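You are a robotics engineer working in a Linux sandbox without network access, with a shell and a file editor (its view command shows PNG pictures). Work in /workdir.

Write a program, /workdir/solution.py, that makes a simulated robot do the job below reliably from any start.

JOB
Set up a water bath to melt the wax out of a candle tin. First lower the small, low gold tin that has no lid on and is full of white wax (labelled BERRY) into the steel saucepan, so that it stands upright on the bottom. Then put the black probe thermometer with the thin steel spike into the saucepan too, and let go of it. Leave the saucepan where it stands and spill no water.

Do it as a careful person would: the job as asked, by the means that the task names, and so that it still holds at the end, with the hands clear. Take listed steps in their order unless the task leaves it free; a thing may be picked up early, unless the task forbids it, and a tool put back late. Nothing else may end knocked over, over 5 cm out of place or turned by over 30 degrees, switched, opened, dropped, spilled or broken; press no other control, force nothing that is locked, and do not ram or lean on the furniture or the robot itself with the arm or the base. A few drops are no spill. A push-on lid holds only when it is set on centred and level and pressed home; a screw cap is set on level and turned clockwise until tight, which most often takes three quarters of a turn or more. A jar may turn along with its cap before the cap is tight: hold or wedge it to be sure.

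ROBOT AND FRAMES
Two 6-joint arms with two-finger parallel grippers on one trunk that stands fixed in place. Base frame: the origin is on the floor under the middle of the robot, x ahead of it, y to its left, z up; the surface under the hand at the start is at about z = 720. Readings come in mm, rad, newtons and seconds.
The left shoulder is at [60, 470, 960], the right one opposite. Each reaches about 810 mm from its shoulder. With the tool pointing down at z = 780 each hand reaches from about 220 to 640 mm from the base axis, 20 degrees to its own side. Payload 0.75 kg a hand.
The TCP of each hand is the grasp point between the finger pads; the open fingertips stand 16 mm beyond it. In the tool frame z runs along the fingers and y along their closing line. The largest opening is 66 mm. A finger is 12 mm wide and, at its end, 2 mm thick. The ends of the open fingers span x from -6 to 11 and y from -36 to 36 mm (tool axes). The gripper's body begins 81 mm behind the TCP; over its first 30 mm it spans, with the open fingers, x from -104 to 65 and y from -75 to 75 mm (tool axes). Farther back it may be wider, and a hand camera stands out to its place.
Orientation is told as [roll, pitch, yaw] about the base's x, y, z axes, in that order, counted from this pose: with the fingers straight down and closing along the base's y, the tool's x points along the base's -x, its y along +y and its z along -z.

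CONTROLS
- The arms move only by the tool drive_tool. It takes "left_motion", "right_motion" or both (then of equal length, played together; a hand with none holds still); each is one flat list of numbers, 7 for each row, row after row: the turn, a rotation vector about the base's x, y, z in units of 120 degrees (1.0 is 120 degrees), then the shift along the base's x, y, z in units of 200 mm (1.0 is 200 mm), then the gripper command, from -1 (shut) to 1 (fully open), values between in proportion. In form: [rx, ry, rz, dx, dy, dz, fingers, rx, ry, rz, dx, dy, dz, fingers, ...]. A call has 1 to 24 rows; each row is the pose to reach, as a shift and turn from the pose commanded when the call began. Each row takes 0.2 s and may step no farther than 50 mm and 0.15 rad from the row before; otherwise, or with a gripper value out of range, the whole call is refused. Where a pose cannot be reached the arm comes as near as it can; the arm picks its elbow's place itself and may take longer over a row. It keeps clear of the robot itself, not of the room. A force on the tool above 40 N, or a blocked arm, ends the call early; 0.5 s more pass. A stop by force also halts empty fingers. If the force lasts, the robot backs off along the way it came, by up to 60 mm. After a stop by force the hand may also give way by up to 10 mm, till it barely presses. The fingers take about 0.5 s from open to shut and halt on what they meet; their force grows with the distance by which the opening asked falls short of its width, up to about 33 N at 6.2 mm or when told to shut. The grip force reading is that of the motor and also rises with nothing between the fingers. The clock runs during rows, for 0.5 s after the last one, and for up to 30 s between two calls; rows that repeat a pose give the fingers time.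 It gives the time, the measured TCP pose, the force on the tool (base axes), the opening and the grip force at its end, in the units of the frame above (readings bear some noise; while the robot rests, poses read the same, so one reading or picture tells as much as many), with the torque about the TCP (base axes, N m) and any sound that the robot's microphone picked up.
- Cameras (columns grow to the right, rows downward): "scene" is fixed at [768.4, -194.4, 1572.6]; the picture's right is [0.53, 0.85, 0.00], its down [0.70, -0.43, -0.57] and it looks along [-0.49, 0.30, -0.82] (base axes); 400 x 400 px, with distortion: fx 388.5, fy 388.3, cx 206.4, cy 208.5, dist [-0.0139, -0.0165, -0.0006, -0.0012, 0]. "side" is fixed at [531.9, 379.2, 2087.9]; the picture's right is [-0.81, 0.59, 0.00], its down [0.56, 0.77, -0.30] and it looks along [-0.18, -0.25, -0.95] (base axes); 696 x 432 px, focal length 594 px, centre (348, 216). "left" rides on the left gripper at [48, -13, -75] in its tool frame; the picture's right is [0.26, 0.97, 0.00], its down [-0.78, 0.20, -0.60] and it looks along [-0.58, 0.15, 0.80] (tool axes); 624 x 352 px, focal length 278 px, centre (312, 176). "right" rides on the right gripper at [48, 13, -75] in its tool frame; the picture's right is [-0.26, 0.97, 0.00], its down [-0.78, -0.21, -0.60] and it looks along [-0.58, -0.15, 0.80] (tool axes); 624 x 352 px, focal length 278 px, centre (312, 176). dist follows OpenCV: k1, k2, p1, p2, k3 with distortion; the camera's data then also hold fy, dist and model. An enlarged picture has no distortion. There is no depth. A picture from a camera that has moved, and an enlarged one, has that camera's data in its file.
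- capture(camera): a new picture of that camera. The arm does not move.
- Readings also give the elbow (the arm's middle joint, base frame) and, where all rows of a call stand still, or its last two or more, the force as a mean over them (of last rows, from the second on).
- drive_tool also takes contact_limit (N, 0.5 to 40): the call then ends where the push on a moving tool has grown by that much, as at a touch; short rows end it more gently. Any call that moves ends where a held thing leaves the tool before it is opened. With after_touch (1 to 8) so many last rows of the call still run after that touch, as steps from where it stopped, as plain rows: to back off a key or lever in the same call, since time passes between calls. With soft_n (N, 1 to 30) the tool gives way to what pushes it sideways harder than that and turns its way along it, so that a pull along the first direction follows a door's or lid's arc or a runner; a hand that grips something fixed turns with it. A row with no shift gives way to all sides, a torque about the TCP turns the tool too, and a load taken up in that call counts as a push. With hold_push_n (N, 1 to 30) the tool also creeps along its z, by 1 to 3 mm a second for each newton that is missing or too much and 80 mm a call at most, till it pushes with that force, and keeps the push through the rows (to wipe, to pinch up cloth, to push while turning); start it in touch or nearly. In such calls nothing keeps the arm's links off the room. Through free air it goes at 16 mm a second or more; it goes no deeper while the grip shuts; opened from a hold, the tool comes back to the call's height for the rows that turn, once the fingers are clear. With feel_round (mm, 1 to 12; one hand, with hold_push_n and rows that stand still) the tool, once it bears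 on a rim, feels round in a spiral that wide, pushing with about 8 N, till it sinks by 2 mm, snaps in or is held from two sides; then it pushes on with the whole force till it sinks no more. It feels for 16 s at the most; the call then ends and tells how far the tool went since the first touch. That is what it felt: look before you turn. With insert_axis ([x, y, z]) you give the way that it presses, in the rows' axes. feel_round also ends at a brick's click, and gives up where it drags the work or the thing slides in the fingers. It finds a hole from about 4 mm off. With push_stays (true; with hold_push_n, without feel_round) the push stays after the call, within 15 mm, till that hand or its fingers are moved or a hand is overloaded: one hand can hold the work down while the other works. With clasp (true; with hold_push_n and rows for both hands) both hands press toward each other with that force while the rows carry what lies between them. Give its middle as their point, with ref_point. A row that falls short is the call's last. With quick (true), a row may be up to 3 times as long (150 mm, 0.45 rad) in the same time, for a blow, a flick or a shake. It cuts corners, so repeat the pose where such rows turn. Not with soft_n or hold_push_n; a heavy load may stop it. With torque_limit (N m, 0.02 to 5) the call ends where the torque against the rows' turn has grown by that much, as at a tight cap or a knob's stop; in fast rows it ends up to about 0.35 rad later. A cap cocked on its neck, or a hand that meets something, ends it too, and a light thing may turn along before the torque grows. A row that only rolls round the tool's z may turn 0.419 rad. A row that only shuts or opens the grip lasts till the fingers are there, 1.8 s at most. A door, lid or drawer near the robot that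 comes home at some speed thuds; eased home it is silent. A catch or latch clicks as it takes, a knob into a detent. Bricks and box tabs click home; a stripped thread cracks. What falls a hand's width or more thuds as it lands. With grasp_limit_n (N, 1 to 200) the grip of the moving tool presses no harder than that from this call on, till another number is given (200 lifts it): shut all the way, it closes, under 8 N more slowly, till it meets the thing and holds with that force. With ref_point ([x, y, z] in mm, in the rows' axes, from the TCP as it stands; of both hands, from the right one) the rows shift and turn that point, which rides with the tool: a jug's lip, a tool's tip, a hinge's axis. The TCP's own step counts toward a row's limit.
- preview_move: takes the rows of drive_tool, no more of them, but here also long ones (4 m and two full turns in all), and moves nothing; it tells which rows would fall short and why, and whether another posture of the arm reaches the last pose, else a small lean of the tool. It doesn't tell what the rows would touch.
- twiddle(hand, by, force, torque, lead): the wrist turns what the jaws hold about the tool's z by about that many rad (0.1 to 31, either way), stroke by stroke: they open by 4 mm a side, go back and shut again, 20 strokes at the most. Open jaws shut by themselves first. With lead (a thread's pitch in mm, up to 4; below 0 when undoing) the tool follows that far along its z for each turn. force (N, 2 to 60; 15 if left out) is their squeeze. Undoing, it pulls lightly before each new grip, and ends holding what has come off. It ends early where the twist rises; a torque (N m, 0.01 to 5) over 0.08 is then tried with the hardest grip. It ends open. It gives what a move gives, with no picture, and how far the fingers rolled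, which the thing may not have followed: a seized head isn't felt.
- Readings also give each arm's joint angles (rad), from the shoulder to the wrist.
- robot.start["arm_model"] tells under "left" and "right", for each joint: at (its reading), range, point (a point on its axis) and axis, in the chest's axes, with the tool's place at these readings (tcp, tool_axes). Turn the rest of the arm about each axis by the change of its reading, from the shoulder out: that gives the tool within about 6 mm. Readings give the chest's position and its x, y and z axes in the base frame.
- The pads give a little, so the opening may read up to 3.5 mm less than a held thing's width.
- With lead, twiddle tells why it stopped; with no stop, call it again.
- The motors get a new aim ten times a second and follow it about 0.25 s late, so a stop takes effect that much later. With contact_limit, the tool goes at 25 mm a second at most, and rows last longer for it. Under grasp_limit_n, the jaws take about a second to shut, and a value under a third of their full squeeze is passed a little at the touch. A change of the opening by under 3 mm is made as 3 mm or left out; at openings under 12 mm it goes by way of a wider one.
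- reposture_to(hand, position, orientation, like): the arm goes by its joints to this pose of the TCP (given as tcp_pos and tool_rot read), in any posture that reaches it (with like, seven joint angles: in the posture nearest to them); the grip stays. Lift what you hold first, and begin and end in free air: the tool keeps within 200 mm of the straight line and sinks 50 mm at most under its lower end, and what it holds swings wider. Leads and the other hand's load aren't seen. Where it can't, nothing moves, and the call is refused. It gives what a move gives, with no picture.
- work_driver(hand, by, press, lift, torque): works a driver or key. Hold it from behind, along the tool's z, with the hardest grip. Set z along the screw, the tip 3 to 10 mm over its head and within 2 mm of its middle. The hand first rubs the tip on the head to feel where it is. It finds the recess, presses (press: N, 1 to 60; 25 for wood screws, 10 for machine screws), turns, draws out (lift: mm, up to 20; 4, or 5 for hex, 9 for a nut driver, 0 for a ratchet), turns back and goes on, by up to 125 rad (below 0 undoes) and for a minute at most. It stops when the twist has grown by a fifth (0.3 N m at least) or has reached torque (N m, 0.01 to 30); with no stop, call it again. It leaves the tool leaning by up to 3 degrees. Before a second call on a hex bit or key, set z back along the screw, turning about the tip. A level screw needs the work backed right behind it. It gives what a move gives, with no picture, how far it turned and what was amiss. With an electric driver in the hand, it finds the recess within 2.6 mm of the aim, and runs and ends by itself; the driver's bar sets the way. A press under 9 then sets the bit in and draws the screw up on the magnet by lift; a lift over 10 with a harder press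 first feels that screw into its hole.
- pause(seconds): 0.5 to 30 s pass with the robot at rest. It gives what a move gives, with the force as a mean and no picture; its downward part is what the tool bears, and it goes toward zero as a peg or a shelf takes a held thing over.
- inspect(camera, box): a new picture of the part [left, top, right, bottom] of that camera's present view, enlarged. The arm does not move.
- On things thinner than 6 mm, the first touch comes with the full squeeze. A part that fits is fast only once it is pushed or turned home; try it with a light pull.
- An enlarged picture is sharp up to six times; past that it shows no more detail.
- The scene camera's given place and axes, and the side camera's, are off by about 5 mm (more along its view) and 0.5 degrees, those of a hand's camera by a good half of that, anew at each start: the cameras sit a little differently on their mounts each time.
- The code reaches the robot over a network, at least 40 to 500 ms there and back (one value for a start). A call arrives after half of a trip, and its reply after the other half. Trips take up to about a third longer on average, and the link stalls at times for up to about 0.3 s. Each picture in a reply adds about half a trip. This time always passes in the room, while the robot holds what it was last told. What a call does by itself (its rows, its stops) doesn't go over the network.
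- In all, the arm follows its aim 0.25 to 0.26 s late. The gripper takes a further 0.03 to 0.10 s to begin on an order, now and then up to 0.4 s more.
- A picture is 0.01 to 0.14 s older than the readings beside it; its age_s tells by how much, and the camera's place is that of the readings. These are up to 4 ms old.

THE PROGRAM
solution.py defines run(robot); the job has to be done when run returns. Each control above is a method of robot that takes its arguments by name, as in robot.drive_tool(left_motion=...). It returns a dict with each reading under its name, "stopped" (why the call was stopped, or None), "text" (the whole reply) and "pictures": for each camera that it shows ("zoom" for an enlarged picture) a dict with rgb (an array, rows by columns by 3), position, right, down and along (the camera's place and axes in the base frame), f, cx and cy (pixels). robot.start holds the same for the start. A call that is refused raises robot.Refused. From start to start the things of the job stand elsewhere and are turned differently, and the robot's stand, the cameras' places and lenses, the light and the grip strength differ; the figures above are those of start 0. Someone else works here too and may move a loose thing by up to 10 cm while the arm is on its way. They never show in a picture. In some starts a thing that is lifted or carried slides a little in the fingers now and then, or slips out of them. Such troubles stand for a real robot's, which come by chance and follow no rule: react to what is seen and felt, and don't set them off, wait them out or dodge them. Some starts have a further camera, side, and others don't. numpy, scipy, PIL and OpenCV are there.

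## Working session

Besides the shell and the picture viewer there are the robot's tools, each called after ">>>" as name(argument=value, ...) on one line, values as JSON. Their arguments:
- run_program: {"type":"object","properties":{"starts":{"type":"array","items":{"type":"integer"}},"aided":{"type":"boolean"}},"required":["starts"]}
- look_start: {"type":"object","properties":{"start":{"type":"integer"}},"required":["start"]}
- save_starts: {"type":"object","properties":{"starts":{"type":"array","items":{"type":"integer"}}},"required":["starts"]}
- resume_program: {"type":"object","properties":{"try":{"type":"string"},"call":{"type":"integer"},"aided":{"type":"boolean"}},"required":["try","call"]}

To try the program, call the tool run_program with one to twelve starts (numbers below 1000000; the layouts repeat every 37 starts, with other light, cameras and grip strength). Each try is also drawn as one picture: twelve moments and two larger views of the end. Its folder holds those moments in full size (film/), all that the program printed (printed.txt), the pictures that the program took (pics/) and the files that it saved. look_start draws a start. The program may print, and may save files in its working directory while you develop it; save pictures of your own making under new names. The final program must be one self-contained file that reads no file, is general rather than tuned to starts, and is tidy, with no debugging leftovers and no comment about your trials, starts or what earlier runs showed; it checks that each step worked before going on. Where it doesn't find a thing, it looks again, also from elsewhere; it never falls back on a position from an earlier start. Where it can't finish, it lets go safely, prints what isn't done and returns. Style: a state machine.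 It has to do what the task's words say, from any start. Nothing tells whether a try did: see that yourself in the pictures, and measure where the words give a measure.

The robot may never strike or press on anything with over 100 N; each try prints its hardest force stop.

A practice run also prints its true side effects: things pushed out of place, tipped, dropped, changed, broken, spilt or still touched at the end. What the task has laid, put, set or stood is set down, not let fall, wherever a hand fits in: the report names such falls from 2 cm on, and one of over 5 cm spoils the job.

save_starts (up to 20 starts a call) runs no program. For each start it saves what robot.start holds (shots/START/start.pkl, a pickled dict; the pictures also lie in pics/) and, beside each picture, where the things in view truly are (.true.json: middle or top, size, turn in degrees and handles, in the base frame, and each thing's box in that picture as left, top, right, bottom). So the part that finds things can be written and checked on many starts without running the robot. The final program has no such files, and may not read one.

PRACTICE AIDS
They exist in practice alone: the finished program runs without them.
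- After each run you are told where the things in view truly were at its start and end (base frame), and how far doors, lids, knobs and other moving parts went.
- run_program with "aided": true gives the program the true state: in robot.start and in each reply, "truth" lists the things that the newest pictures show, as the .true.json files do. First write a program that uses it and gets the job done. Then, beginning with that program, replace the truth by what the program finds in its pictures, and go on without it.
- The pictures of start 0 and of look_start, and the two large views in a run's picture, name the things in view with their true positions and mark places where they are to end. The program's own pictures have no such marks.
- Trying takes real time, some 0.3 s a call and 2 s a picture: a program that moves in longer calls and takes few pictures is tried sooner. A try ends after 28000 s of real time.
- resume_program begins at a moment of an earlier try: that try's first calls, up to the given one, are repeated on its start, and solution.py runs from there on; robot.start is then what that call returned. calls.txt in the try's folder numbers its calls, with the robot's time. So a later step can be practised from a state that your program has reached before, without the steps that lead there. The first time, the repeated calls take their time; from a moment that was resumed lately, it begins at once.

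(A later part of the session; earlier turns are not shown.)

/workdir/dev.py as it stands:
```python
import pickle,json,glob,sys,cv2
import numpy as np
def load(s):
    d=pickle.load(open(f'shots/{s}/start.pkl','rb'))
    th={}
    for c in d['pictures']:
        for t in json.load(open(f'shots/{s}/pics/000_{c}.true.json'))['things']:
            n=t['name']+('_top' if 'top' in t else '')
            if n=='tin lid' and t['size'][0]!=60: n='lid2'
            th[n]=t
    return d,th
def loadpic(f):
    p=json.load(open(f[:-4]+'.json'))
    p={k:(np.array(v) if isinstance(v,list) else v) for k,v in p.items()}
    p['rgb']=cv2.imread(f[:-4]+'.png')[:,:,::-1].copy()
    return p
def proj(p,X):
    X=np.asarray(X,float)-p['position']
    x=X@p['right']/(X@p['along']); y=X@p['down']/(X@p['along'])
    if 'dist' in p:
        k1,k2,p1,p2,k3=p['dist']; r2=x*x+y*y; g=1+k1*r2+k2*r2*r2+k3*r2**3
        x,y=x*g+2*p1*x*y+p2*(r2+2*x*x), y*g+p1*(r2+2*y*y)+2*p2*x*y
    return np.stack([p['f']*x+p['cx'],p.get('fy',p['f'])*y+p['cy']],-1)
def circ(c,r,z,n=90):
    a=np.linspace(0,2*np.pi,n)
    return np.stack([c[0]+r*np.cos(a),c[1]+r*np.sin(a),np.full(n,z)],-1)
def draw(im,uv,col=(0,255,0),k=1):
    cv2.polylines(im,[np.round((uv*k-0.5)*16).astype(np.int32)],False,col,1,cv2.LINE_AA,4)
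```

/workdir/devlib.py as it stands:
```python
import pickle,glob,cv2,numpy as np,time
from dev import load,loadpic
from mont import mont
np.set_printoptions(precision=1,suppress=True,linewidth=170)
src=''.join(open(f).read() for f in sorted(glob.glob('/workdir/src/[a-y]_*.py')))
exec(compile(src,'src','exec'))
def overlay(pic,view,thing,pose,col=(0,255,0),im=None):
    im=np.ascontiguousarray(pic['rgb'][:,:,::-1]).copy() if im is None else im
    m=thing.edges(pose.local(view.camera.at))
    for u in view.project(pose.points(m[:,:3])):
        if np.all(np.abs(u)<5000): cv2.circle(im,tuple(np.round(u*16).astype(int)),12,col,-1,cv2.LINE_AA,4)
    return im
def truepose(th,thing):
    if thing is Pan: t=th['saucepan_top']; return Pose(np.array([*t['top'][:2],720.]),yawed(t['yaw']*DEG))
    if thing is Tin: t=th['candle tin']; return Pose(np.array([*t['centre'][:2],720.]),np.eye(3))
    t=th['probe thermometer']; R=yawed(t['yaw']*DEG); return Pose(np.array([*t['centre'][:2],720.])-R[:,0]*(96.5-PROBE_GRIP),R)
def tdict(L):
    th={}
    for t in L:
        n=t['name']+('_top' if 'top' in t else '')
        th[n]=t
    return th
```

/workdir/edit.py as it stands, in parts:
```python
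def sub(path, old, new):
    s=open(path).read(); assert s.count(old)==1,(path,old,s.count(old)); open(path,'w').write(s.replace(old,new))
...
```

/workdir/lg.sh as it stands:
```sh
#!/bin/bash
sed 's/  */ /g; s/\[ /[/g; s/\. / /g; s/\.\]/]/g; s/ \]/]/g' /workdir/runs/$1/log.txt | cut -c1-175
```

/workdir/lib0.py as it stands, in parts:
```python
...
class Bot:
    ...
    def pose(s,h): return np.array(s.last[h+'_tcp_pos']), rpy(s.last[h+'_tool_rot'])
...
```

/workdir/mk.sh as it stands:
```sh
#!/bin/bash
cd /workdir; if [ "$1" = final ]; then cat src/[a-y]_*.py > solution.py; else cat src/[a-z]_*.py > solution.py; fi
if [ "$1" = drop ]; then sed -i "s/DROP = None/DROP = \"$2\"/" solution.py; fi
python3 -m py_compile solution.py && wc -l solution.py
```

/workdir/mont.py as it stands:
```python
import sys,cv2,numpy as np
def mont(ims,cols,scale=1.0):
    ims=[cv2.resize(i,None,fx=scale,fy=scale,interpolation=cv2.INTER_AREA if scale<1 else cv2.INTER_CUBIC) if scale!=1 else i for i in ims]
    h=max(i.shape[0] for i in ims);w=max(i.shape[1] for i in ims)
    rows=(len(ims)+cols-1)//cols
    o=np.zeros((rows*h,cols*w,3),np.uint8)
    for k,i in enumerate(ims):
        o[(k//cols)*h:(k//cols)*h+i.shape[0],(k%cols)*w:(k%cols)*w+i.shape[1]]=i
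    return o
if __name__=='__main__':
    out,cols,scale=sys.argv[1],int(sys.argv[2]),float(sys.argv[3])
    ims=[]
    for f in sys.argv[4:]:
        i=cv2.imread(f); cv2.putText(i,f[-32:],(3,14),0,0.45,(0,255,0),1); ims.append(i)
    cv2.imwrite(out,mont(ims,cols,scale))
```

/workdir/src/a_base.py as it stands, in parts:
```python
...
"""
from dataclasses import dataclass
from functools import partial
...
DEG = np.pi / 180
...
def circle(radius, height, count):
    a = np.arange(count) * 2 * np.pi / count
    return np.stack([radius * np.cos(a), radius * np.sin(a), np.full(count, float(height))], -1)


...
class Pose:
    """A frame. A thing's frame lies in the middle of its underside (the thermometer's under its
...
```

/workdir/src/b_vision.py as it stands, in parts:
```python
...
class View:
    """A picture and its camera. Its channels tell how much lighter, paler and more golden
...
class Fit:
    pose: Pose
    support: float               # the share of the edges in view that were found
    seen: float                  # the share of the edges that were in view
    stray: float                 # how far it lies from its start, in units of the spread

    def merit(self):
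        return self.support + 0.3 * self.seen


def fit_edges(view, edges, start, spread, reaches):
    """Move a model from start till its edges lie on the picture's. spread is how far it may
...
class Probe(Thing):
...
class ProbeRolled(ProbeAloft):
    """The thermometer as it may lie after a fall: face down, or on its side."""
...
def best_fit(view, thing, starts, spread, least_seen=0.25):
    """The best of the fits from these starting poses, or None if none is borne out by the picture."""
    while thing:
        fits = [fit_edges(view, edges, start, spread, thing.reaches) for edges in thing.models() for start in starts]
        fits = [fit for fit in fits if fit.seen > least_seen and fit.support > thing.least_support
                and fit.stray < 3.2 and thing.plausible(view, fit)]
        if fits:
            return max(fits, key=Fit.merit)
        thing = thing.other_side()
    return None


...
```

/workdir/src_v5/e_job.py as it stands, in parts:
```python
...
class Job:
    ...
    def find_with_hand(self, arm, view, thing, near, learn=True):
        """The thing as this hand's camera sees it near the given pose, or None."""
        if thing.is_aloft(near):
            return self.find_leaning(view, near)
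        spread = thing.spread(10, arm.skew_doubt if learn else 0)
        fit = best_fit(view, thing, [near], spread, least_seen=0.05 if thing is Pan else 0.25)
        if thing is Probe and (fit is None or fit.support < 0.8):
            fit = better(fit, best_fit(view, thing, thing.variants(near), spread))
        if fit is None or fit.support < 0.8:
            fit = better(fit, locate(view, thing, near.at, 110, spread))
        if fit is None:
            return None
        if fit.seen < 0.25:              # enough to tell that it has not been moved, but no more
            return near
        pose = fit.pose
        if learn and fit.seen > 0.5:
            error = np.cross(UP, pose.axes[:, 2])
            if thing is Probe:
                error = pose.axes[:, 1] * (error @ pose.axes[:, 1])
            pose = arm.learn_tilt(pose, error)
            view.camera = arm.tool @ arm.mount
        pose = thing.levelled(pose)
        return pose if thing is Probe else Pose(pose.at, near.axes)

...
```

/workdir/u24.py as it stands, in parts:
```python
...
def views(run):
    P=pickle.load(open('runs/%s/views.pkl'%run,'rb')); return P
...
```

```bash
cd /workdir && ls runs | tail -8; ./lg.sh $(ls runs | grep '^023' | head -1) | grep -E '==|fit' | head -70; cat u32.py; cat edit.py
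```

```text
020_start33
020_start34
020_start35
020_start36
021_start28
021_start36
022_start28
023_start28
== survey t156
 fit o004 sauce ok sup 0.59 seen 1.00 [300.8 130.2 720] d [0.8 1.2 0] n [0 0] yaw 0
 fit o005 candl ok sup 0.89 seen 1.00 [294.3 107.4 720] d [0.3 -0.6 0] n [0 0] yaw 0
 fit o006 therm ok sup 0.73 seen 1.00 [317.4 -62 720] d [-0.6 4 0] n [0 0] yaw -28
== plan t156
== check_pan t156
 fit o008 sauce ok sup 0.90 seen 0.74 [302.7 143.7 721.1] d [1.9 13.5 1.1] n [2 0.2] yaw 60
 fit o008 candl ok sup 0.95 seen 1.00 [308.9 128.4 728.7] d [0.5 0.4 1.1] n [-0.2 0.7] yaw 0
== plan t161
== approach t161 left thermometer cost 6.9 src [317.4 -62 720] hold [-0.9 -0.9 21.6] [4.9 -21 0.9] place [244 164.5 797.9] 0 skew [1.7 -1.1 0]
 fit o009 therm NO sup 0.03 seen 1.00 [320 -54.7 717.7] d [2.6 7.2 -2.3] n [0 0] yaw -28
 fit o009 therm NO sup 0.04 seen 0.75 [320.9 -55 718.1] d [3.5 7 -1.9] n [0 0] yaw 156
 fit o009 therm ok sup 0.73 seen 1.00 [333.6 -40.6 723.1] d [-5.8 -0.7 3.1] n [0 0] yaw -28
 fit o010 therm ok sup 0.82 seen 1.00 [341.2 -43.2 713.5] d [7.5 -2.6 -9.5] n [-4.7 2.6] yaw -29
 fit o011 therm ok sup 0.64 seen 1.00 [333.6 -40 717.1] d [0 -1 6.4] n [-0.5 0.3] yaw -30
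 fit o011 therm ok sup 0.76 seen 1.00 [336.6 -41.2 715.9] d [3.1 -2.3 5.2] n [1.6 -0.9] yaw -29
 fit o011 therm ok sup 0.75 seen 1.00 [337.3 -41.5 715.5] d [-4.2 -0.5 4.8] n [1 -0.6] yaw -29
 fit o012 therm ok sup 0.68 seen 1.00 [337.1 -42.2 718.3] d [-0.8 -0.3 1.9] n [0 0] yaw -29
 fit o012 therm ok sup 0.68 seen 1.00 [337.1 -42.2 718.3] d [-0.8 -0.3 1.9] n [0 0] yaw -29
 fit o012 therm ok sup 0.68 seen 1.00 [337.1 -42.2 718.3] d [-4.8 -0.3 1.9] n [0 0] yaw -29
== grasp t179 left thermometer cost 6.9 src [337.1 -42.2 718.3] hold [-0.9 -0.9 21.6] [4.9 -21 0.9] place [244 164.5 797.9] 0 skew [-0.3 1.8 0]
 fit o013 therm ok sup 0.51 seen 0.79 [338.5 -39.1 749.4] d [2.1 0.7 0.7] n [-0.6 -0.4] yaw -28
 fit o013 therm ok sup 0.52 seen 0.77 [339.4 -39.4 748.7] d [3.1 0.4 2.8] n [-1.1 -0.1] yaw -29
 fit o013 therm ok sup 0.71 seen 0.77 [341.4 -39.9 748.8] d [5 -0.2 0.1] n [5.2 -3.8] yaw -26
== bring t185 left thermometer cost 6.9 src [337.1 -42.2 718.3] hold [-7.4 -2.7 20.6] [4.4 -26.4 -1.3] place [244 164.5 797.9] 0 skew [-0.3 1.8 0]
 fit o014 therm ok sup 0.52 seen 0.80 [228.7 157.4 915.4] d [0.4 -0.2 -4.7] n [25.9 0.5] yaw 1
 fit o014 therm ok sup 0.52 seen 0.84 [224.6 157.1 918.5] d [-3.7 -0.5 1.3] n [23.1 0.6] yaw -0
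 fit o014 therm ok sup 0.51 seen 0.89 [224.1 157.2 920.6] d [-4.2 -0.5 0.6] n [19.7 0.5] yaw -2
 fit o014 sauce ok sup 0.95 seen 0.38 [298.7 149.9 719.5] d [-11.3 5.4 -2.1] n [2.7 -2.5] yaw 60
== set_down t189 left thermometer cost 6.9 src [337.1 -42.2 718.3] hold [-10 -2.3 24.6] [4.1 -26.5 -2.3] place [240.2 166.2 794] 0 skew [-0.3 1.8 0]
 fit o015 therm NO sup 0.35 seen 0.83 [237.9 166.2 802.4] d [-2.2 0 2.9] n [28.1 -0.2] yaw 0
 fit o015 therm NO sup 0.40 seen 0.83 [237.2 166.3 802.6] d [-2.9 0.1 5.9] n [27.2 -0.2] yaw 0
 fit o015 therm ok sup 0.49 seen 0.83 [233.5 165.5 805.7] d [-6.6 -0.8 6.2] n [23.7 -0.3] yaw -2
 fit o016 therm NO sup 0.46 seen 0.84 [237.7 163.9 808.5] d [-2.8 -0.9 5.1] n [29.2 0] yaw -0
 fit o016 therm NO sup 0.45 seen 0.84 [237.7 163.9 808.4] d [-2.8 -0.9 7.9] n [29.2 0] yaw -0
 fit o016 therm NO sup 0.43 seen 0.82 [239.5 164.7 805.5] d [-0.9 -0.1 2.1] n [28.7 0] yaw -1
== release t198 left thermometer cost 6.9 src [337.1 -42.2 718.3] hold [0.8 -1.5 22.4] [4.2 -21.6 -1.1] place [240.2 166.2 794] 0 skew [-0.3 1.8 0]
== check_pan t203 left thermometer cost 6.9 src [337.1 -42.2 718.3] hold [0.8 -1.5 22.4] [4.2 -21.6 -1.1] place [240.2 166.2 794] 0 skew [-0.3 1.8 0]
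 fit o017 sauce ok sup 0.94 seen 0.78 [298.5 148.9 720.1] d [-4.2 2.7 0.9] n [3.1 -1.5] yaw 60
 fit o017 candl ok sup 0.90 seen 1.00 [309.8 127.1 728.1] d [1.9 0.1 -1.7] n [-1.1 -0.2] yaw -0
 fit o017 therm ok sup 0.58 seen 1.00 [242.8 160.8 809] d [-5.9 -0.5 5.6] n [31.8 0.1] yaw 2
 fit o017 therm ok sup 0.61 seen 1.00 [249.2 163.6 794.7] d [-2.9 3.6 -1.3] n [29 -1.2] yaw 1
== finish t204 left [] cost 6.9 src [337.1 -42.2 718.3] hold [0.8 -1.5 22.4] [4.2 -21.6 -1.1] place [240.2 166.2 794] 0 skew [1.6 -1 0]
from devlib import *
def getview(P,n):
    pic,at,ax,hid=P['views'][n-1]; return View(pic,Pose(at,ax),hid),pic
ims=[]
for run,n in (('023_start28',10),('023_start28',13),('023_start28',15)):
    P=pickle.load(open('runs/%s/views.pkl'%run,'rb')); v,pic=getview(P,n)
    c=[c for c in P['calls'] if c[0]==n and c[1].startswith('Probe')][0]; s=Pose(*c[4]); spread=c[3]
    e=partial(ProbeRolled.edges,girth=Probe.ON_SIDE); f=fit_edges(v,e,s,spread,Probe.reaches); print(n,f.support,f.pose.at,f.pose.axes[:2,2]/DEG)
    k=3.2; im=(255*(np.ascontiguousarray(pic['rgb'][:,:,::-1])/255.)**0.55).astype(np.uint8)[:250,250:410]; im=cv2.resize(im,None,fx=k,fy=k,interpolation=cv2.INTER_CUBIC)
    m=e(f.pose.local(v.camera.at))
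    for u in v.project(f.pose.points(m[:,:3])): cv2.circle(im,tuple(np.round(((u-[250,0]+.5)*k-.5)*16).astype(int)),24,(0,255,0),-1,cv2.LINE_AA,4)
    ims.append(im)
cv2.imwrite('v/m1.png',mont(ims,3))
def sub(path, old, new):
    s=open(path).read(); assert s.count(old)==1,(path,old,s.count(old)); open(path,'w').write(s.replace(old,new))
def between(path,a,b,new):
    s=open(path).read(); assert s.count(a)==1,(path,a,s.count(a)); i=s.index(a); j=s.index(b,i); open(path,'w').write(s[:i]+new+s[j:])
A,B,C,D,E,Z=['/workdir/src/'+n+'.py' for n in 'a_base b_vision c_arm d_plan e_job z_dev'.split()]
```

```bash
cd /workdir && cat devlib.py | head -30; cat > u33.py <<'EOF'
from devlib import *
def getview(P,n):
    pic,at,ax,hid=P['views'][n-1]; return View(pic,Pose(at,ax),hid),pic
def body(power,prof):
    c=np.roll(circle(1.0,0,24),1,1); c[:,1:]/= (np.abs(c[:,1:])**power).sum(1,keepdims=True)**(1/power)
    return np.vstack([c*share+[along,0,0] for along,share in prof])
prof0=((0, 0.72), (3.5, 0.97), (8, 1), (70, 1), (74, 0.85), (80, 0.35))
P=pickle.load(open('runs/023_start28/views.pkl','rb'))
for power,g in ((2,[1,8.5,10.5]),(2.6,[1,8.5,10.5]),(3.2,[1,8.5,10.5]),(2,[1,9.2,10.5]),(2.6,[1,9.2,10.5]),(3.2,[1,9.2,10.5])):
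    Probe.BODY=body(power,prof0); out=[]
    for n in (9,10,11,12,13,14,15,16):
        v,pic=getview(P,n)
        c=[c for c in P['calls'] if c[0]==n and c[1].startswith('Probe')][-1]; s=Pose(*c[4]); spread=c[3]
        f=max((fit_edges(v,partial(ProbeRolled.edges,gleam=gl,girth=np.array(g)),s,spread,Probe.reaches) for gl in (.3,-.3)),key=Fit.merit)
        out.append('%.2f/%4.1f'%(f.support,np.arcsin(-f.pose.axes[2,0])/DEG))
    print(power,g,*out)
EOF
python3 u33.py
```

```text
import pickle,glob,cv2,numpy as np,time
from dev import load,loadpic
from mont import mont
np.set_printoptions(precision=1,suppress=True,linewidth=170)
src=''.join(open(f).read() for f in sorted(glob.glob('/workdir/src/[a-y]_*.py')))
exec(compile(src,'src','exec'))
def overlay(pic,view,thing,pose,col=(0,255,0),im=None):
    im=np.ascontiguousarray(pic['rgb'][:,:,::-1]).copy() if im is None else im
    m=thing.edges(pose.local(view.camera.at))
    for u in view.project(pose.points(m[:,:3])):
        if np.all(np.abs(u)<5000): cv2.circle(im,tuple(np.round(u*16).astype(int)),12,col,-1,cv2.LINE_AA,4)
    return im
def truepose(th,thing):
    if thing is Pan: t=th['saucepan_top']; return Pose(np.array([*t['top'][:2],720.]),yawed(t['yaw']*DEG))
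    if thing is Tin: t=th['candle tin']; return Pose(np.array([*t['centre'][:2],720.]),np.eye(3))
    t=th['probe thermometer']; R=yawed(t['yaw']*DEG); return Pose(np.array([*t['centre'][:2],720.])-R[:,0]*(96.5-PROBE_GRIP),R)
def tdict(L):
    th={}
    for t in L:
        n=t['name']+('_top' if 'top' in t else '')
        th[n]=t
    return th
2 [1, 8.5, 10.5] 0.72/-0.0 0.79/-6.2 0.77/ 1.6 0.68/-0.0 0.70/ 6.5 0.63/24.1 0.55/26.6 0.46/30.6
2.6 [1, 8.5, 10.5] 0.72/-0.0 0.77/-8.0 0.70/ 0.7 0.68/-0.0 0.65/ 6.0 0.63/23.7 0.52/26.6 0.44/30.5
3.2 [1, 8.5, 10.5] 0.65/-0.0 0.78/-9.2 0.69/-0.7 0.66/-0.0 0.60/ 5.4 0.56/23.1 0.41/26.0 0.45/30.4
2 [1, 9.2, 10.5] 0.71/-0.0 0.75/-10.5 0.70/-0.6 0.63/-0.0 0.72/ 7.6 0.59/23.3 0.52/26.5 0.51/30.5
2.6 [1, 9.2, 10.5] 0.71/-0.0 0.74/-12.9 0.67/-2.2 0.64/-0.0 0.64/ 5.1 0.58/22.1 0.39/26.2 0.40/30.2
3.2 [1, 9.2, 10.5] 0.64/-0.0 0.71/-13.0 0.61/-2.1 0.59/-0.0 0.60/ 4.5 0.56/21.9 0.38/25.6 0.35/29.4
```

```bash
cd /workdir && cp -r src src_v6 && cat > e19.py <<'EOF'
from edit import *
sub(B,"""    stray: float                 # how far it lies from its start, in units of the spread
""","""    stray: float                 # how far it lies from its start, in units of the spread
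    look: type = None            # the description of the thing that it matches
""")
sub(B,"return max(fits, key=Fit.merit)","return replace(max(fits, key=Fit.merit), look=thing)")
sub(A,"from dataclasses import dataclass","from dataclasses import dataclass, replace")
sub(E,"        if learn and fit.seen > 0.5:\n","        if learn and fit.seen > 0.5 and fit.look is not ProbeRolled:\n")
EOF
python3 e19.py && ./mk.sh
```

```text
1583 solution.py
```

>>> resume_program(try="020_start28", call=142)

```text
start 28: the program ran to its end; ended at 207 s after 46 calls; force stops 0; side effects: none; picture: runs/024_start28/film.png
truly, at the start (base frame, mm): candle tin middle [324.0, -179.0, 738.0], turned 1.0 degrees; saucepan top [308.0, 141.0, 726.0], turned 60.0 degrees; probe thermometer middle [431.0, -333.0, 728.0], turned -75.0 degrees; saucepan middle [344.0, 203.0, 763.0], turned 60.0 degrees; crumpled tissue middle [555.0, 24.0, 729.0], its own corners [[528.0, 60.0, 726.0], [534.0, -3.0, 720.0], [582.0, -6.0, 720.0], [576.0, 49.0, 721.0]], 61% lying open; tin lid middle [350.0, -300.0, 726.0], turned -90.0 degrees; lighter middle [644.0, 68.0, 726.0], turned -60.0 degrees
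truly, at the end (base frame, mm): candle tin middle [307.0, 125.0, 744.0], turned 43.0 degrees; saucepan top [308.0, 141.0, 726.0], turned 60.0 degrees; probe thermometer middle [300.0, 159.0, 775.0], turned 2.0 degrees; saucepan middle [344.0, 203.0, 763.0], turned 60.0 degrees; tin lid middle [350.0, -300.0, 726.0], turned -90.0 degrees; fresh tissue middle [529.0, -600.0, 721.0], its own corners [[480.0, -545.0, 721.0], [470.0, -644.0, 720.0], [573.0, -655.0, 720.0], [582.0, -556.0, 720.0]], 100% lying open; spoon middle [540.0, -485.0, 729.0], turned 6.0 degrees; notebook cover middle [588.0, -340.0, 726.0], turned to -0.0 degrees (shut 0.0, open 178.0)
truly, parts that move: notebook cover turns from 0 (shut) to 178 (open) degrees: -0 at the start, -0 to -0 on the way, -0 at the end; scale power button slides from 0 (shut) to 1 (open) mm: -0 at the start, -0 to -0 on the way, -0 at the end; scale tare button slides from 0 (shut) to 1 (open) mm: -0 at the start, -0 to -0 on the way, -0 at the end; scale light button slides from 0 (shut) to 1 (open) mm: -0 at the start, -0 to -0 on the way, -0 at the end; thermometer power button slides from 0 (shut) to 1 (open) mm: -0 at the start, -0 to -0 on the way, -0 at the end; thermometer hold button slides from 0 (shut) to 1 (open) mm: -0 at the start, -0 to -0 on the way, -0 at the end
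resumed ['left', 'right', 'scene', 'side']
The candle tin has fallen into the saucepan before it could be set down.
Done: the tin stands in the saucepan and the thermometer leans in it.
t207 surveys 1 approaches 1 grasps 1
```

```bash
cd /workdir && ./mk.sh final && python3 - <<'EOF'
s=open('/workdir/solution.py').read().rstrip('\n')+'\n'
open('/workdir/solution.py','w').write(s)
print(max(len(l) for l in s.split('\n')), [w for w in ('open(','pickle','imwrite','truth','dev','start0','TODO') if w in s])
EOF
python3 -m pyflakes solution.py 2>/dev/null; cp solution.py final_v2.py; tail -5 solution.py
```

```text
1518 solution.py
120 []
        return self.plan


def run(robot):
    Job(robot).run()
```

>>> run_program(starts=[64,65,66,67,68,69,70,71,72,73])

```text
start 64: the program ran to its end; ended at 243 s after 157 calls; force stops 0; side effects: none; picture: runs/025_start64/film.png
truly, at the start (base frame, mm): candle tin middle [425.0, -74.0, 738.0], turned 85.0 degrees; saucepan top [386.0, 107.0, 726.0], turned 148.0 degrees; probe thermometer middle [292.0, -154.0, 728.0], turned 109.0 degrees; saucepan middle [325.0, 145.0, 763.0], turned 148.0 degrees; tin lid middle [350.0, -350.0, 726.0], turned -90.0 degrees; spoon middle [540.0, -535.0, 729.0], turned 6.0 degrees; notebook cover middle [588.0, -390.0, 726.0], turned to -0.0 degrees (shut 0.0, open 178.0); notebook middle [588.0, -390.0, 723.0], turned -75.0 degrees; fresh tissue middle [529.0, -650.0, 721.0], its own corners [[481.0, -595.0, 721.0], [470.0, -694.0, 720.0], [573.0, -705.0, 720.0], [582.0, -605.0, 720.0]], 100% lying open; paper tissue middle [615.0, -337.0, 720.0], its own corners [[543.0, -323.0, 720.0], [597.0, -408.0, 720.0], [687.0, -351.0, 720.0], [633.0, -266.0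, 720.0]], 100% lying open; crumpled tissue middle [555.0, -26.0, 729.0], its own corners [[528.0, 10.0, 726.0], [534.0, -53.0, 720.0], [582.0, -56.0, 720.0], [576.0, -1.0, 721.0]], 61% lying open; tin lid middle [695.0, -650.0, 769.0], turned -50.0 degrees; tin lid middle [745.0, -565.0, 769.0], turned -90.0 degrees
truly, at the end (base frame, mm): candle tin middle [363.0, 97.0, 744.0], turned 55.0 degrees; saucepan top [386.0, 107.0, 726.0], turned 148.0 degrees; probe thermometer middle [396.0, 120.0, 773.0], turned -62.0 degrees; saucepan middle [325.0, 145.0, 763.0], turned 148.0 degrees; tin lid middle [350.0, -350.0, 726.0], turned -90.0 degrees; thermometer power button middle [366.0, 174.0, 818.0], slid to -0.0 (shut 0.0, open 1.0); thermometer hold button middle [381.0, 145.0, 800.0], slid to -0.0 (shut 0.0, open 1.0); spoon middle [540.0, -535.0, 729.0], turned 6.0 degrees; notebook cover middle [588.0, -390.0, 726.0], turned to -0.0 degrees (shut 0.0, open 178.0); fresh tissue middle [529.0, -650.0, 721.0], its own corners [[481.0, -595.0, 721.0], [470.0, -694.0, 720.0], [573.0, -705.0, 720.0], [582.0, -605.0, 720.0]], 100% lying open; notebook middle [588.0, -390.0, 723.0], turned -75.0 degrees
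truly, parts that move: notebook cover turns from 0 (shut) to 178 (open) degrees: -0 at the start, -0 to -0 on the way, -0 at the end; thermometer power button slides from 0 (shut) to 1 (open) mm: -0 at the start, -0 to -0 on the way, -0 at the end; thermometer hold button slides from 0 (shut) to 1 (open) mm: -0 at the start, -0 to -0 on the way, -0 at the end; scale power button slides from 0 (shut) to 1 (open) mm: -0 at the start, -0 to -0 on the way, -0 at the end; scale tare button slides from 0 (shut) to 1 (open) mm: -0 at the start, -0 to -0 on the way, -0 at the end; scale light button slides from 0 (shut) to 1 (open) mm: -0 at the start, -0 to -0 on the way, -0 at the end; lighter button slides from 0 (shut) to 4 (open) mm: -0 at the start, -0 to -0 on the way, -0 at the end; gas knob turns from 0 (shut) to -120 (open) degrees: -0 at the start, -0 to -0 on the way, -0 at the end
Done: the tin stands in the saucepan and the thermometer leans in it.

start 65: the program ran to its end; ended at 192 s after 164 calls; force stops 0; side effects: none; picture: runs/025_start65/film.png
truly, at the start (base frame, mm): candle tin middle [324.0, -179.0, 738.0], turned 1.0 degrees; saucepan top [308.0, 141.0, 726.0], turned 60.0 degrees; probe thermometer middle [431.0, -333.0, 728.0], turned -75.0 degrees; saucepan middle [344.0, 203.0, 763.0], turned 60.0 degrees; tin lid middle [350.0, -300.0, 726.0], turned -90.0 degrees; crumpled tissue middle [555.0, 24.0, 729.0], its own corners [[528.0, 60.0, 726.0], [534.0, -3.0, 720.0], [582.0, -6.0, 720.0], [576.0, 49.0, 721.0]], 61% lying open; notebook cover middle [588.0, -340.0, 726.0], turned to -0.0 degrees (shut 0.0, open 178.0); notebook middle [588.0, -340.0, 723.0], turned -76.0 degrees; paper tissue middle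 [615.0, -287.0, 720.0], its own corners [[543.0, -274.0, 720.0], [597.0, -358.0, 720.0], [686.0, -301.0, 720.0], [633.0, -217.0, 720.0]], 100% lying open; scale light button middle [662.0, -167.0, 744.0], slid to -0.0 (shut 0.0, open 1.0); scale tare button middle [659.0, -150.0, 744.0], slid to -0.0 (shut 0.0, open 1.0); scale power button middle [657.0, -133.0, 744.0], slid to -0.0 (shut 0.0, open 1.0); lighter middle [644.0, 68.0, 726.0], turned -60.0 degrees
truly, at the end (base frame, mm): candle tin middle [282.0, 139.0, 744.0], turned -70.0 degrees; saucepan top [308.0, 141.0, 726.0], turned 60.0 degrees; probe thermometer middle [318.0, 152.0, 773.0], turned -73.0 degrees; saucepan middle [344.0, 203.0, 763.0], turned 60.0 degrees; thermometer power button middle [297.0, 210.0, 818.0], slid to -0.0 (shut 0.0, open 1.0); tin lid middle [350.0, -300.0, 726.0], turned -90.0 degrees; thermometer hold button middle [307.0, 179.0, 800.0], slid to -0.0 (shut 0.0, open 1.0); spoon middle [540.0, -485.0, 729.0], turned 6.0 degrees; fresh tissue middle [529.0, -600.0, 721.0], its own corners [[480.0, -545.0, 721.0], [470.0, -644.0, 720.0], [573.0, -655.0, 720.0], [582.0, -556.0, 720.0]], 100% lying open; notebook cover middle [588.0, -340.0, 726.0], turned to -0.0 degrees (shut 0.0, open 178.0)
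truly, parts that move: notebook cover turns from 0 (shut) to 178 (open) degrees: -0 at the start, -0 to -0 on the way, -0 at the end; scale light button slides from 0 (shut) to 1 (open) mm: -0 at the start, -0 to -0 on the way, -0 at the end; scale tare button slides from 0 (shut) to 1 (open) mm: -0 at the start, -0 to -0 on the way, -0 at the end; scale power button slides from 0 (shut) to 1 (open) mm: -0 at the start, -0 to -0 on the way, -0 at the end; thermometer power button slides from 0 (shut) to 1 (open) mm: -0 at the start, -0 to -0 on the way, -0 at the end; thermometer hold button slides from 0 (shut) to 1 (open) mm: -0 at the start, -0 to -0 on the way, -0 at the end
Done: the tin stands in the saucepan and the thermometer leans in it.

start 66: the program ran to its end; ended at 128 s after 123 calls; force stops 0; side effects: none; picture: runs/025_start66/film.png
truly, at the start (base frame, mm): candle tin middle [536.0, -111.0, 738.0], turned 146.0 degrees; saucepan top [418.0, 238.0, 726.0], turned -91.0 degrees; probe thermometer middle [337.0, -158.0, 728.0], turned -96.0 degrees; saucepan middle [417.0, 166.0, 763.0], turned -91.0 degrees; tin lid middle [400.0, -300.0, 726.0], turned -90.0 degrees
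truly, at the end (base frame, mm): candle tin middle [417.0, 267.0, 744.0], turned 133.0 degrees; saucepan top [418.0, 238.0, 726.0], turned -91.0 degrees; probe thermometer middle [411.0, 226.0, 773.0], turned -2.0 degrees; saucepan middle [417.0, 166.0, 763.0], turned -91.0 degrees; thermometer power button middle [349.0, 228.0, 818.0], slid to -0.0 (shut 0.0, open 1.0); thermometer hold button middle [381.0, 227.0, 800.0], slid to -0.0 (shut 0.0, open 1.0); tin lid middle [400.0, -300.0, 726.0], turned -90.0 degrees
truly, parts that move: thermometer power button slides from 0 (shut) to 1 (open) mm: -0 at the start, -0 to -0 on the way, -0 at the end; thermometer hold button slides from 0 (shut) to 1 (open) mm: -0 at the start, -0 to -0 on the way, -0 at the end; scale power button slides from 0 (shut) to 1 (open) mm: -0 at the start, -0 to -0 on the way, -0 at the end; scale tare button slides from 0 (shut) to 1 (open) mm: -0 at the start, -0 to -0 on the way, -0 at the end; scale light button slides from 0 (shut) to 1 (open) mm: -0 at the start, -0 to -0 on the way, -0 at the end; notebook cover turns from 0 (shut) to 178 (open) degrees: -0 at the start, -0 to -0 on the way, -0 at the end; gas knob turns from 0 (shut) to -120 (open) degrees: -0 at the start, -0 to -0 on the way, -0 at the end; lighter button slides from 0 (shut) to 4 (open) mm: -0 at the start, -0 to -0 on the way, -0 at the end
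Done: the tin stands in the saucepan and the thermometer leans in it.

start 67: the program ran to its end; ended at 354 s after 281 calls; force stops 0; side effects: none; picture: runs/025_start67/film.png
truly, at the start (base frame, mm): candle tin middle [428.0, -106.0, 738.0], turned 74.0 degrees; saucepan top [341.0, 191.0, 726.0], turned 2.0 degrees; probe thermometer middle [502.0, -118.0, 728.0], turned 85.0 degrees; saucepan middle [413.0, 193.0, 763.0], turned 2.0 degrees; tin lid middle [350.0, -300.0, 726.0], turned -90.0 degrees; crumpled tissue middle [555.0, 24.0, 729.0], its own corners [[528.0, 60.0, 726.0], [534.0, -3.0, 720.0], [582.0, -6.0, 720.0], [576.0, 49.0, 721.0]], 61% lying open; scale power button middle [657.0, -133.0, 744.0], slid to -0.0 (shut 0.0, open 1.0); scale tare button middle [659.0, -150.0, 744.0], slid to -0.0 (shut 0.0, open 1.0); scale light button middle [662.0, -167.0, 744.0], slid to -0.0 (shut 0.0, open 1.0)
truly, at the end (base frame, mm): candle tin middle [347.0, 174.0, 744.0], turned -3.0 degrees; saucepan top [341.0, 191.0, 726.0], turned 2.0 degrees; probe thermometer middle [328.0, 208.0, 774.0], turned 14.0 degrees; saucepan middle [413.0, 193.0, 763.0], turned 2.0 degrees; thermometer hold button middle [300.0, 197.0, 801.0], slid to -0.0 (shut 0.0, open 1.0); tin lid middle [350.0, -300.0, 726.0], turned -90.0 degrees; fresh tissue middle [529.0, -600.0, 721.0], its own corners [[480.0, -545.0, 721.0], [470.0, -644.0, 720.0], [573.0, -655.0, 720.0], [582.0, -556.0, 720.0]], 100% lying open; spoon middle [540.0, -485.0, 729.0], turned 6.0 degrees; notebook cover middle [588.0, -340.0, 726.0], turned to -0.0 degrees (shut 0.0, open 178.0); notebook middle [588.0, -340.0, 723.0], turned -76.0 degrees
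truly, parts that move: scale power button slides from 0 (shut) to 1 (open) mm: -0 at the start, -0 to -0 on the way, -0 at the end; scale tare button slides from 0 (shut) to 1 (open) mm: -0 at the start, -0 to -0 on the way, -0 at the end; scale light button slides from 0 (shut) to 1 (open) mm: -0 at the start, -0 to -0 on the way, -0 at the end; thermometer hold button slides from 0 (shut) to 1 (open) mm: -0 at the start, -0 to -0 on the way, -0 at the end; thermometer power button slides from 0 (shut) to 1 (open) mm: -0 at the start, -0 to -0 on the way, -0 at the end; notebook cover turns from 0 (shut) to 178 (open) degrees: -0 at the start, -0 to -0 on the way, -0 at the end; lighter button slides from 0 (shut) to 4 (open) mm: -0 at the start, -0 to -0 on the way, -0 at the end; gas knob turns from 0 (shut) to -120 (open) degrees: -0 at the start, -0 to -0 on the way, -0 at the end
The thermometer has fallen into the saucepan before it could be set down.
The thermometer has fallen into the saucepan before it could be set down.
Not done: not seen to be in the saucepan: thermometer

start 68: the program ran to its end; ended at 225 s after 177 calls; force stops 0; side effects: none; picture: runs/025_start68/film.png
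truly, at the start (base frame, mm): candle tin middle [379.0, -69.0, 738.0], turned -81.0 degrees; saucepan top [409.0, 184.0, 726.0], turned 135.0 degrees; probe thermometer middle [546.0, -64.0, 728.0], turned 16.0 degrees; saucepan middle [358.0, 235.0, 763.0], turned 135.0 degrees; tin lid middle [400.0, -250.0, 726.0], turned -90.0 degrees; crumpled tissue middle [605.0, 74.0, 729.0], its own corners [[578.0, 110.0, 726.0], [584.0, 47.0, 720.0], [632.0, 44.0, 720.0], [626.0, 99.0, 721.0]], 61% lying open; notebook cover middle [638.0, -290.0, 726.0], turned to -0.0 degrees (shut 0.0, open 178.0); notebook middle [638.0, -290.0, 723.0], turned -76.0 degrees
truly, at the end (base frame, mm): candle tin middle [387.0, 172.0, 744.0], turned -156.0 degrees; saucepan top [409.0, 184.0, 726.0], turned 135.0 degrees; probe thermometer middle [419.0, 194.0, 773.0], turned -74.0 degrees; saucepan middle [358.0, 235.0, 763.0], turned 135.0 degrees; thermometer power button middle [401.0, 253.0, 818.0], slid to -0.0 (shut 0.0, open 1.0); thermometer hold button middle [410.0, 222.0, 800.0], slid to -0.0 (shut 0.0, open 1.0); tin lid middle [400.0, -250.0, 726.0], turned -90.0 degrees; fresh tissue middle [579.0, -550.0, 721.0], its own corners [[530.0, -495.0, 721.0], [520.0, -594.0, 720.0], [623.0, -605.0, 720.0], [632.0, -506.0, 720.0]], 100% lying open
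truly, parts that move: notebook cover turns from 0 (shut) to 178 (open) degrees: -0 at the start, -0 to -0 on the way, -0 at the end; thermometer power button slides from 0 (shut) to 1 (open) mm: -0 at the start, -0 to -0 on the way, -0 at the end; thermometer hold button slides from 0 (shut) to 1 (open) mm: -0 at the start, -0 to -0 on the way, -0 at the end; scale power button slides from 0 (shut) to 1 (open) mm: -0 at the start, -0 to -0 on the way, -0 at the end; scale tare button slides from 0 (shut) to 1 (open) mm: -0 at the start, -0 to -0 on the way, -0 at the end; scale light button slides from 0 (shut) to 1 (open) mm: -0 at the start, -0 to -0 on the way, -0 at the end; lighter button slides from 0 (shut) to 4 (open) mm: -0 at the start, -0 to -0 on the way, -0 at the end; gas knob turns from 0 (shut) to -120 (open) degrees: -0 at the start, -0 to -0 on the way, -0 at the end
Done: the tin stands in the saucepan and the thermometer leans in it.

start 69: the program ran to its end; ended at 151 s after 121 calls; force stops 0; side effects: none; picture: runs/025_start69/film.png
truly, at the start (base frame, mm): candle tin middle [348.0, -43.0, 738.0], turned -62.0 degrees; saucepan top [439.0, 167.0, 726.0], turned 107.0 degrees; probe thermometer middle [247.0, -186.0, 728.0], turned -119.0 degrees; saucepan middle [418.0, 236.0, 763.0], turned 107.0 degrees; tin lid middle [400.0, -250.0, 726.0], turned -90.0 degrees; crumpled tissue middle [605.0, 74.0, 729.0], its own corners [[578.0, 110.0, 726.0], [584.0, 47.0, 720.0], [632.0, 44.0, 720.0], [626.0, 99.0, 721.0]], 61% lying open
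truly, at the end (base frame, mm): candle tin middle [444.0, 153.0, 744.0], turned -62.0 degrees; saucepan top [439.0, 167.0, 726.0], turned 107.0 degrees; probe thermometer middle [428.0, 182.0, 774.0], turned 12.0 degrees; saucepan middle [418.0, 236.0, 763.0], turned 107.0 degrees; thermometer power button middle [368.0, 166.0, 819.0], slid to -0.0 (shut 0.0, open 1.0); thermometer hold button middle [400.0, 173.0, 800.0], slid to -0.0 (shut 0.0, open 1.0); tin lid middle [400.0, -250.0, 726.0], turned -90.0 degrees; fresh tissue middle [579.0, -550.0, 721.0], its own corners [[531.0, -495.0, 721.0], [520.0, -594.0, 720.0], [623.0, -605.0, 720.0], [632.0, -505.0, 720.0]], 100% lying open
truly, parts that move: thermometer power button slides from 0 (shut) to 1 (open) mm: -0 at the start, -0 to -0 on the way, -0 at the end; thermometer hold button slides from 0 (shut) to 1 (open) mm: -0 at the start, -0 to -0 on the way, -0 at the end; scale power button slides from 0 (shut) to 1 (open) mm: -0 at the start, -0 to -0 on the way, -0 at the end; scale tare button slides from 0 (shut) to 1 (open) mm: -0 at the start, -0 to -0 on the way, -0 at the end; scale light button slides from 0 (shut) to 1 (open) mm: -0 at the start, -0 to -0 on the way, -0 at the end; notebook cover turns from 0 (shut) to 178 (open) degrees: -0 at the start, -0 to -0 on the way, -0 at the end; lighter button slides from 0 (shut) to 4 (open) mm: -0 at the start, -0 to -0 on the way, -0 at the end
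Done: the tin stands in the saucepan and the thermometer leans in it.

start 70: the program ran to its end; ended at 164 s after 135 calls; force stops 0; side effects: none; picture: runs/025_start70/film.png
truly, at the start (base frame, mm): candle tin middle [269.0, 28.0, 738.0], turned -48.0 degrees; saucepan top [341.0, 222.0, 726.0], turned 88.0 degrees; probe thermometer middle [430.0, -168.0, 728.0], turned -83.0 degrees; saucepan middle [344.0, 294.0, 763.0], turned 88.0 degrees; tin lid middle [350.0, -250.0, 726.0], turned -90.0 degrees; crumpled tissue middle [555.0, 74.0, 729.0], its own corners [[528.0, 110.0, 726.0], [534.0, 47.0, 720.0], [582.0, 44.0, 720.0], [576.0, 99.0, 721.0]], 61% lying open
truly, at the end (base frame, mm): candle tin middle [339.0, 199.0, 744.0], turned -86.0 degrees; saucepan top [341.0, 222.0, 726.0], turned 88.0 degrees; probe thermometer middle [333.0, 233.0, 773.0], turned 2.0 degrees; saucepan middle [344.0, 294.0, 763.0], turned 88.0 degrees; thermometer power button middle [272.0, 230.0, 818.0], slid to -0.0 (shut 0.0, open 1.0); thermometer hold button middle [304.0, 232.0, 800.0], slid to -0.0 (shut 0.0, open 1.0); tin lid middle [350.0, -250.0, 726.0], turned -90.0 degrees; fresh tissue middle [529.0, -550.0, 721.0], its own corners [[480.0, -495.0, 721.0], [470.0, -594.0, 720.0], [573.0, -605.0, 720.0], [582.0, -506.0, 720.0]], 100% lying open; spoon middle [540.0, -435.0, 729.0], turned 6.0 degrees
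truly, parts that move: thermometer power button slides from 0 (shut) to 1 (open) mm: -0 at the start, -0 to -0 on the way, -0 at the end; thermometer hold button slides from 0 (shut) to 1 (open) mm: -0 at the start, -0 to -0 on the way, -0 at the end; scale power button slides from 0 (shut) to 1 (open) mm: -0 at the start, -0 to -0 on the way, -0 at the end; scale tare button slides from 0 (shut) to 1 (open) mm: -0 at the start, -0 to -0 on the way, -0 at the end; scale light button slides from 0 (shut) to 1 (open) mm: -0 at the start, -0 to -0 on the way, -0 at the end; notebook cover turns from 0 (shut) to 178 (open) degrees: -0 at the start, -0 to -0 on the way, -0 at the end; lighter button slides from 0 (shut) to 4 (open) mm: -0 at the start, -0 to -0 on the way, -0 at the end
Done: the tin stands in the saucepan and the thermometer leans in it.

start 71: the program ran to its end; ended at 2166 s after 1410 calls; force stops 0; side effects: none; picture: runs/025_start71/film.png
truly, at the start (base frame, mm): candle tin middle [412.0, -49.0, 738.0], turned 64.0 degrees; saucepan top [427.0, 283.0, 726.0], turned -162.0 degrees; probe thermometer middle [311.0, -65.0, 728.0], turned 97.0 degrees; saucepan middle [359.0, 261.0, 763.0], turned -162.0 degrees; tin lid middle [350.0, -250.0, 726.0], turned -90.0 degrees; crumpled tissue middle [555.0, 74.0, 729.0], its own corners [[528.0, 110.0, 726.0], [534.0, 47.0, 720.0], [582.0, 44.0, 720.0], [576.0, 99.0, 721.0]], 61% lying open
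truly, at the end (base frame, mm): candle tin middle [420.0, 312.0, 744.0], turned -174.0 degrees; saucepan top [427.0, 283.0, 726.0], turned -162.0 degrees; probe thermometer middle [311.0, -65.0, 728.0], turned 97.0 degrees; saucepan middle [358.0, 261.0, 763.0], turned -162.0 degrees; tin lid middle [350.0, -250.0, 726.0], turned -90.0 degrees; fresh tissue middle [529.0, -550.0, 721.0], its own corners [[481.0, -495.0, 721.0], [470.0, -594.0, 720.0], [573.0, -605.0, 720.0], [582.0, -505.0, 720.0]], 100% lying open; spoon middle [540.0, -435.0, 729.0], turned 6.0 degrees; thermometer power button middle [320.0, -141.0, 738.0], slid to -0.0 (shut 0.0, open 1.0)
truly, parts that move: thermometer hold button slides from 0 (shut) to 1 (open) mm: -0 at the start, -0 to -0 on the way, -0 at the end; thermometer power button slides from 0 (shut) to 1 (open) mm: -0 at the start, -0 to -0 on the way, -0 at the end; scale power button slides from 0 (shut) to 1 (open) mm: -0 at the start, -0 to -0 on the way, -0 at the end; scale tare button slides from 0 (shut) to 1 (open) mm: -0 at the start, -0 to -0 on the way, -0 at the end; scale light button slides from 0 (shut) to 1 (open) mm: -0 at the start, -0 to -0 on the way, -0 at the end; notebook cover turns from 0 (shut) to 178 (open) degrees: -0 at the start, -0 to -0 on the way, -0 at the end; gas knob turns from 0 (shut) to -120 (open) degrees: -0 at the start, -0 to -0 on the way, -0 at the end
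Not done: not seen to be in the saucepan: thermometer

start 72: the program ran to its end; ended at 132 s after 117 calls; force stops 0; side effects: none; picture: runs/025_start72/film.png
truly, at the start (base frame, mm): candle tin middle [538.0, -155.0, 738.0], turned 158.0 degrees; saucepan top [337.0, 48.0, 726.0], turned 102.0 degrees; probe thermometer middle [271.0, -129.0, 728.0], turned 169.0 degrees; saucepan middle [322.0, 118.0, 763.0], turned 102.0 degrees; tin lid middle [400.0, -350.0, 726.0], turned -90.0 degrees; crumpled tissue middle [605.0, -26.0, 729.0], its own corners [[578.0, 10.0, 726.0], [584.0, -53.0, 720.0], [632.0, -56.0, 720.0], [626.0, -1.0, 721.0]], 61% lying open
truly, at the end (base frame, mm): candle tin middle [330.0, 28.0, 744.0], turned -164.0 degrees; saucepan top [339.0, 44.0, 726.0], turned 106.0 degrees; probe thermometer middle [348.0, 55.0, 773.0], turned 171.0 degrees; saucepan middle [319.0, 113.0, 763.0], turned 106.0 degrees; tin lid middle [400.0, -350.0, 726.0], turned -90.0 degrees
truly, parts that move: thermometer hold button slides from 0 (shut) to 1 (open) mm: -0 at the start, -0 to -0 on the way, -0 at the end; thermometer power button slides from 0 (shut) to 1 (open) mm: -0 at the start, -0 to -0 on the way, -0 at the end; scale power button slides from 0 (shut) to 1 (open) mm: -0 at the start, -0 to -0 on the way, -0 at the end; scale tare button slides from 0 (shut) to 1 (open) mm: -0 at the start, -0 to -0 on the way, -0 at the end; scale light button slides from 0 (shut) to 1 (open) mm: -0 at the start, -0 to -0 on the way, -0 at the end; notebook cover turns from 0 (shut) to 178 (open) degrees: -0 at the start, -0 to -0 on the way, -0 at the end; lighter button slides from 0 (shut) to 4 (open) mm: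 -0 at the start, -0 to -0 on the way, -0 at the end
Done: the tin stands in the saucepan and the thermometer leans in it.

start 73: the program ran to its end; ended at 188 s after 197 calls; force stops 0; side effects: none; picture: runs/025_start73/film.png
truly, at the start (base frame, mm): candle tin middle [463.0, -42.0, 738.0], turned 6.0 degrees; saucepan top [380.0, 291.0, 726.0], turned -94.0 degrees; probe thermometer middle [278.0, -94.0, 728.0], turned 105.0 degrees; saucepan middle [375.0, 219.0, 763.0], turned -94.0 degrees; crumpled tissue middle [555.0, 24.0, 729.0], its own corners [[528.0, 60.0, 726.0], [534.0, -3.0, 720.0], [582.0, -6.0, 720.0], [576.0, 49.0, 721.0]], 61% lying open; tin lid middle [350.0, -300.0, 726.0], turned -90.0 degrees; lighter middle [644.0, 68.0, 726.0], turned -60.0 degrees; scale power button middle [657.0, -133.0, 744.0], slid to -0.0 (shut 0.0, open 1.0); scale tare button middle [659.0, -150.0, 744.0], slid to -0.0 (shut 0.0, open 1.0); scale light button middle [662.0, -167.0, 744.0], slid to -0.0 (shut 0.0, open 1.0); wooden stick middle [734.0, -47.0, 765.0], turned -108.0 degrees; wooden stick middle [736.0, 28.0, 765.0], turned -148.0 degrees
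truly, at the end (base frame, mm): candle tin middle [390.0, 69.0, 738.0], turned -9.0 degrees; saucepan top [380.0, 291.0, 726.0], turned -94.0 degrees; probe thermometer middle [278.0, -94.0, 728.0], turned 105.0 degrees; saucepan middle [375.0, 219.0, 763.0], turned -94.0 degrees; tin lid middle [350.0, -300.0, 726.0], turned -90.0 degrees; fresh tissue middle [529.0, -600.0, 721.0], its own corners [[480.0, -545.0, 721.0], [470.0, -644.0, 720.0], [573.0, -655.0, 720.0], [582.0, -556.0, 720.0]], 100% lying open; spoon middle [540.0, -485.0, 729.0], turned 6.0 degrees; notebook cover middle [588.0, -340.0, 726.0], turned to -0.0 degrees (shut 0.0, open 178.0)
truly, parts that move: scale power button slides from 0 (shut) to 1 (open) mm: -0 at the start, -0 to -0 on the way, -0 at the end; scale tare button slides from 0 (shut) to 1 (open) mm: -0 at the start, -0 to -0 on the way, -0 at the end; scale light button slides from 0 (shut) to 1 (open) mm: -0 at the start, -0 to -0 on the way, -0 at the end; thermometer hold button slides from 0 (shut) to 1 (open) mm: -0 at the start, -0 to -0 on the way, -0 at the end; thermometer power button slides from 0 (shut) to 1 (open) mm: -0 at the start, -0 to -0 on the way, -0 at the end; lighter button slides from 0 (shut) to 4 (open) mm: -0 at the start, -0 to -0 on the way, -0 at the end; gas knob turns from 0 (shut) to -120 (open) degrees: -0 at the start, -0 to -0 on the way, -0 at the end; notebook cover turns from 0 (shut) to 178 (open) degrees: -0 at the start, -0 to -0 on the way, -0 at the end
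Not done: not seen to be in the saucepan: candle tin, thermometer
```

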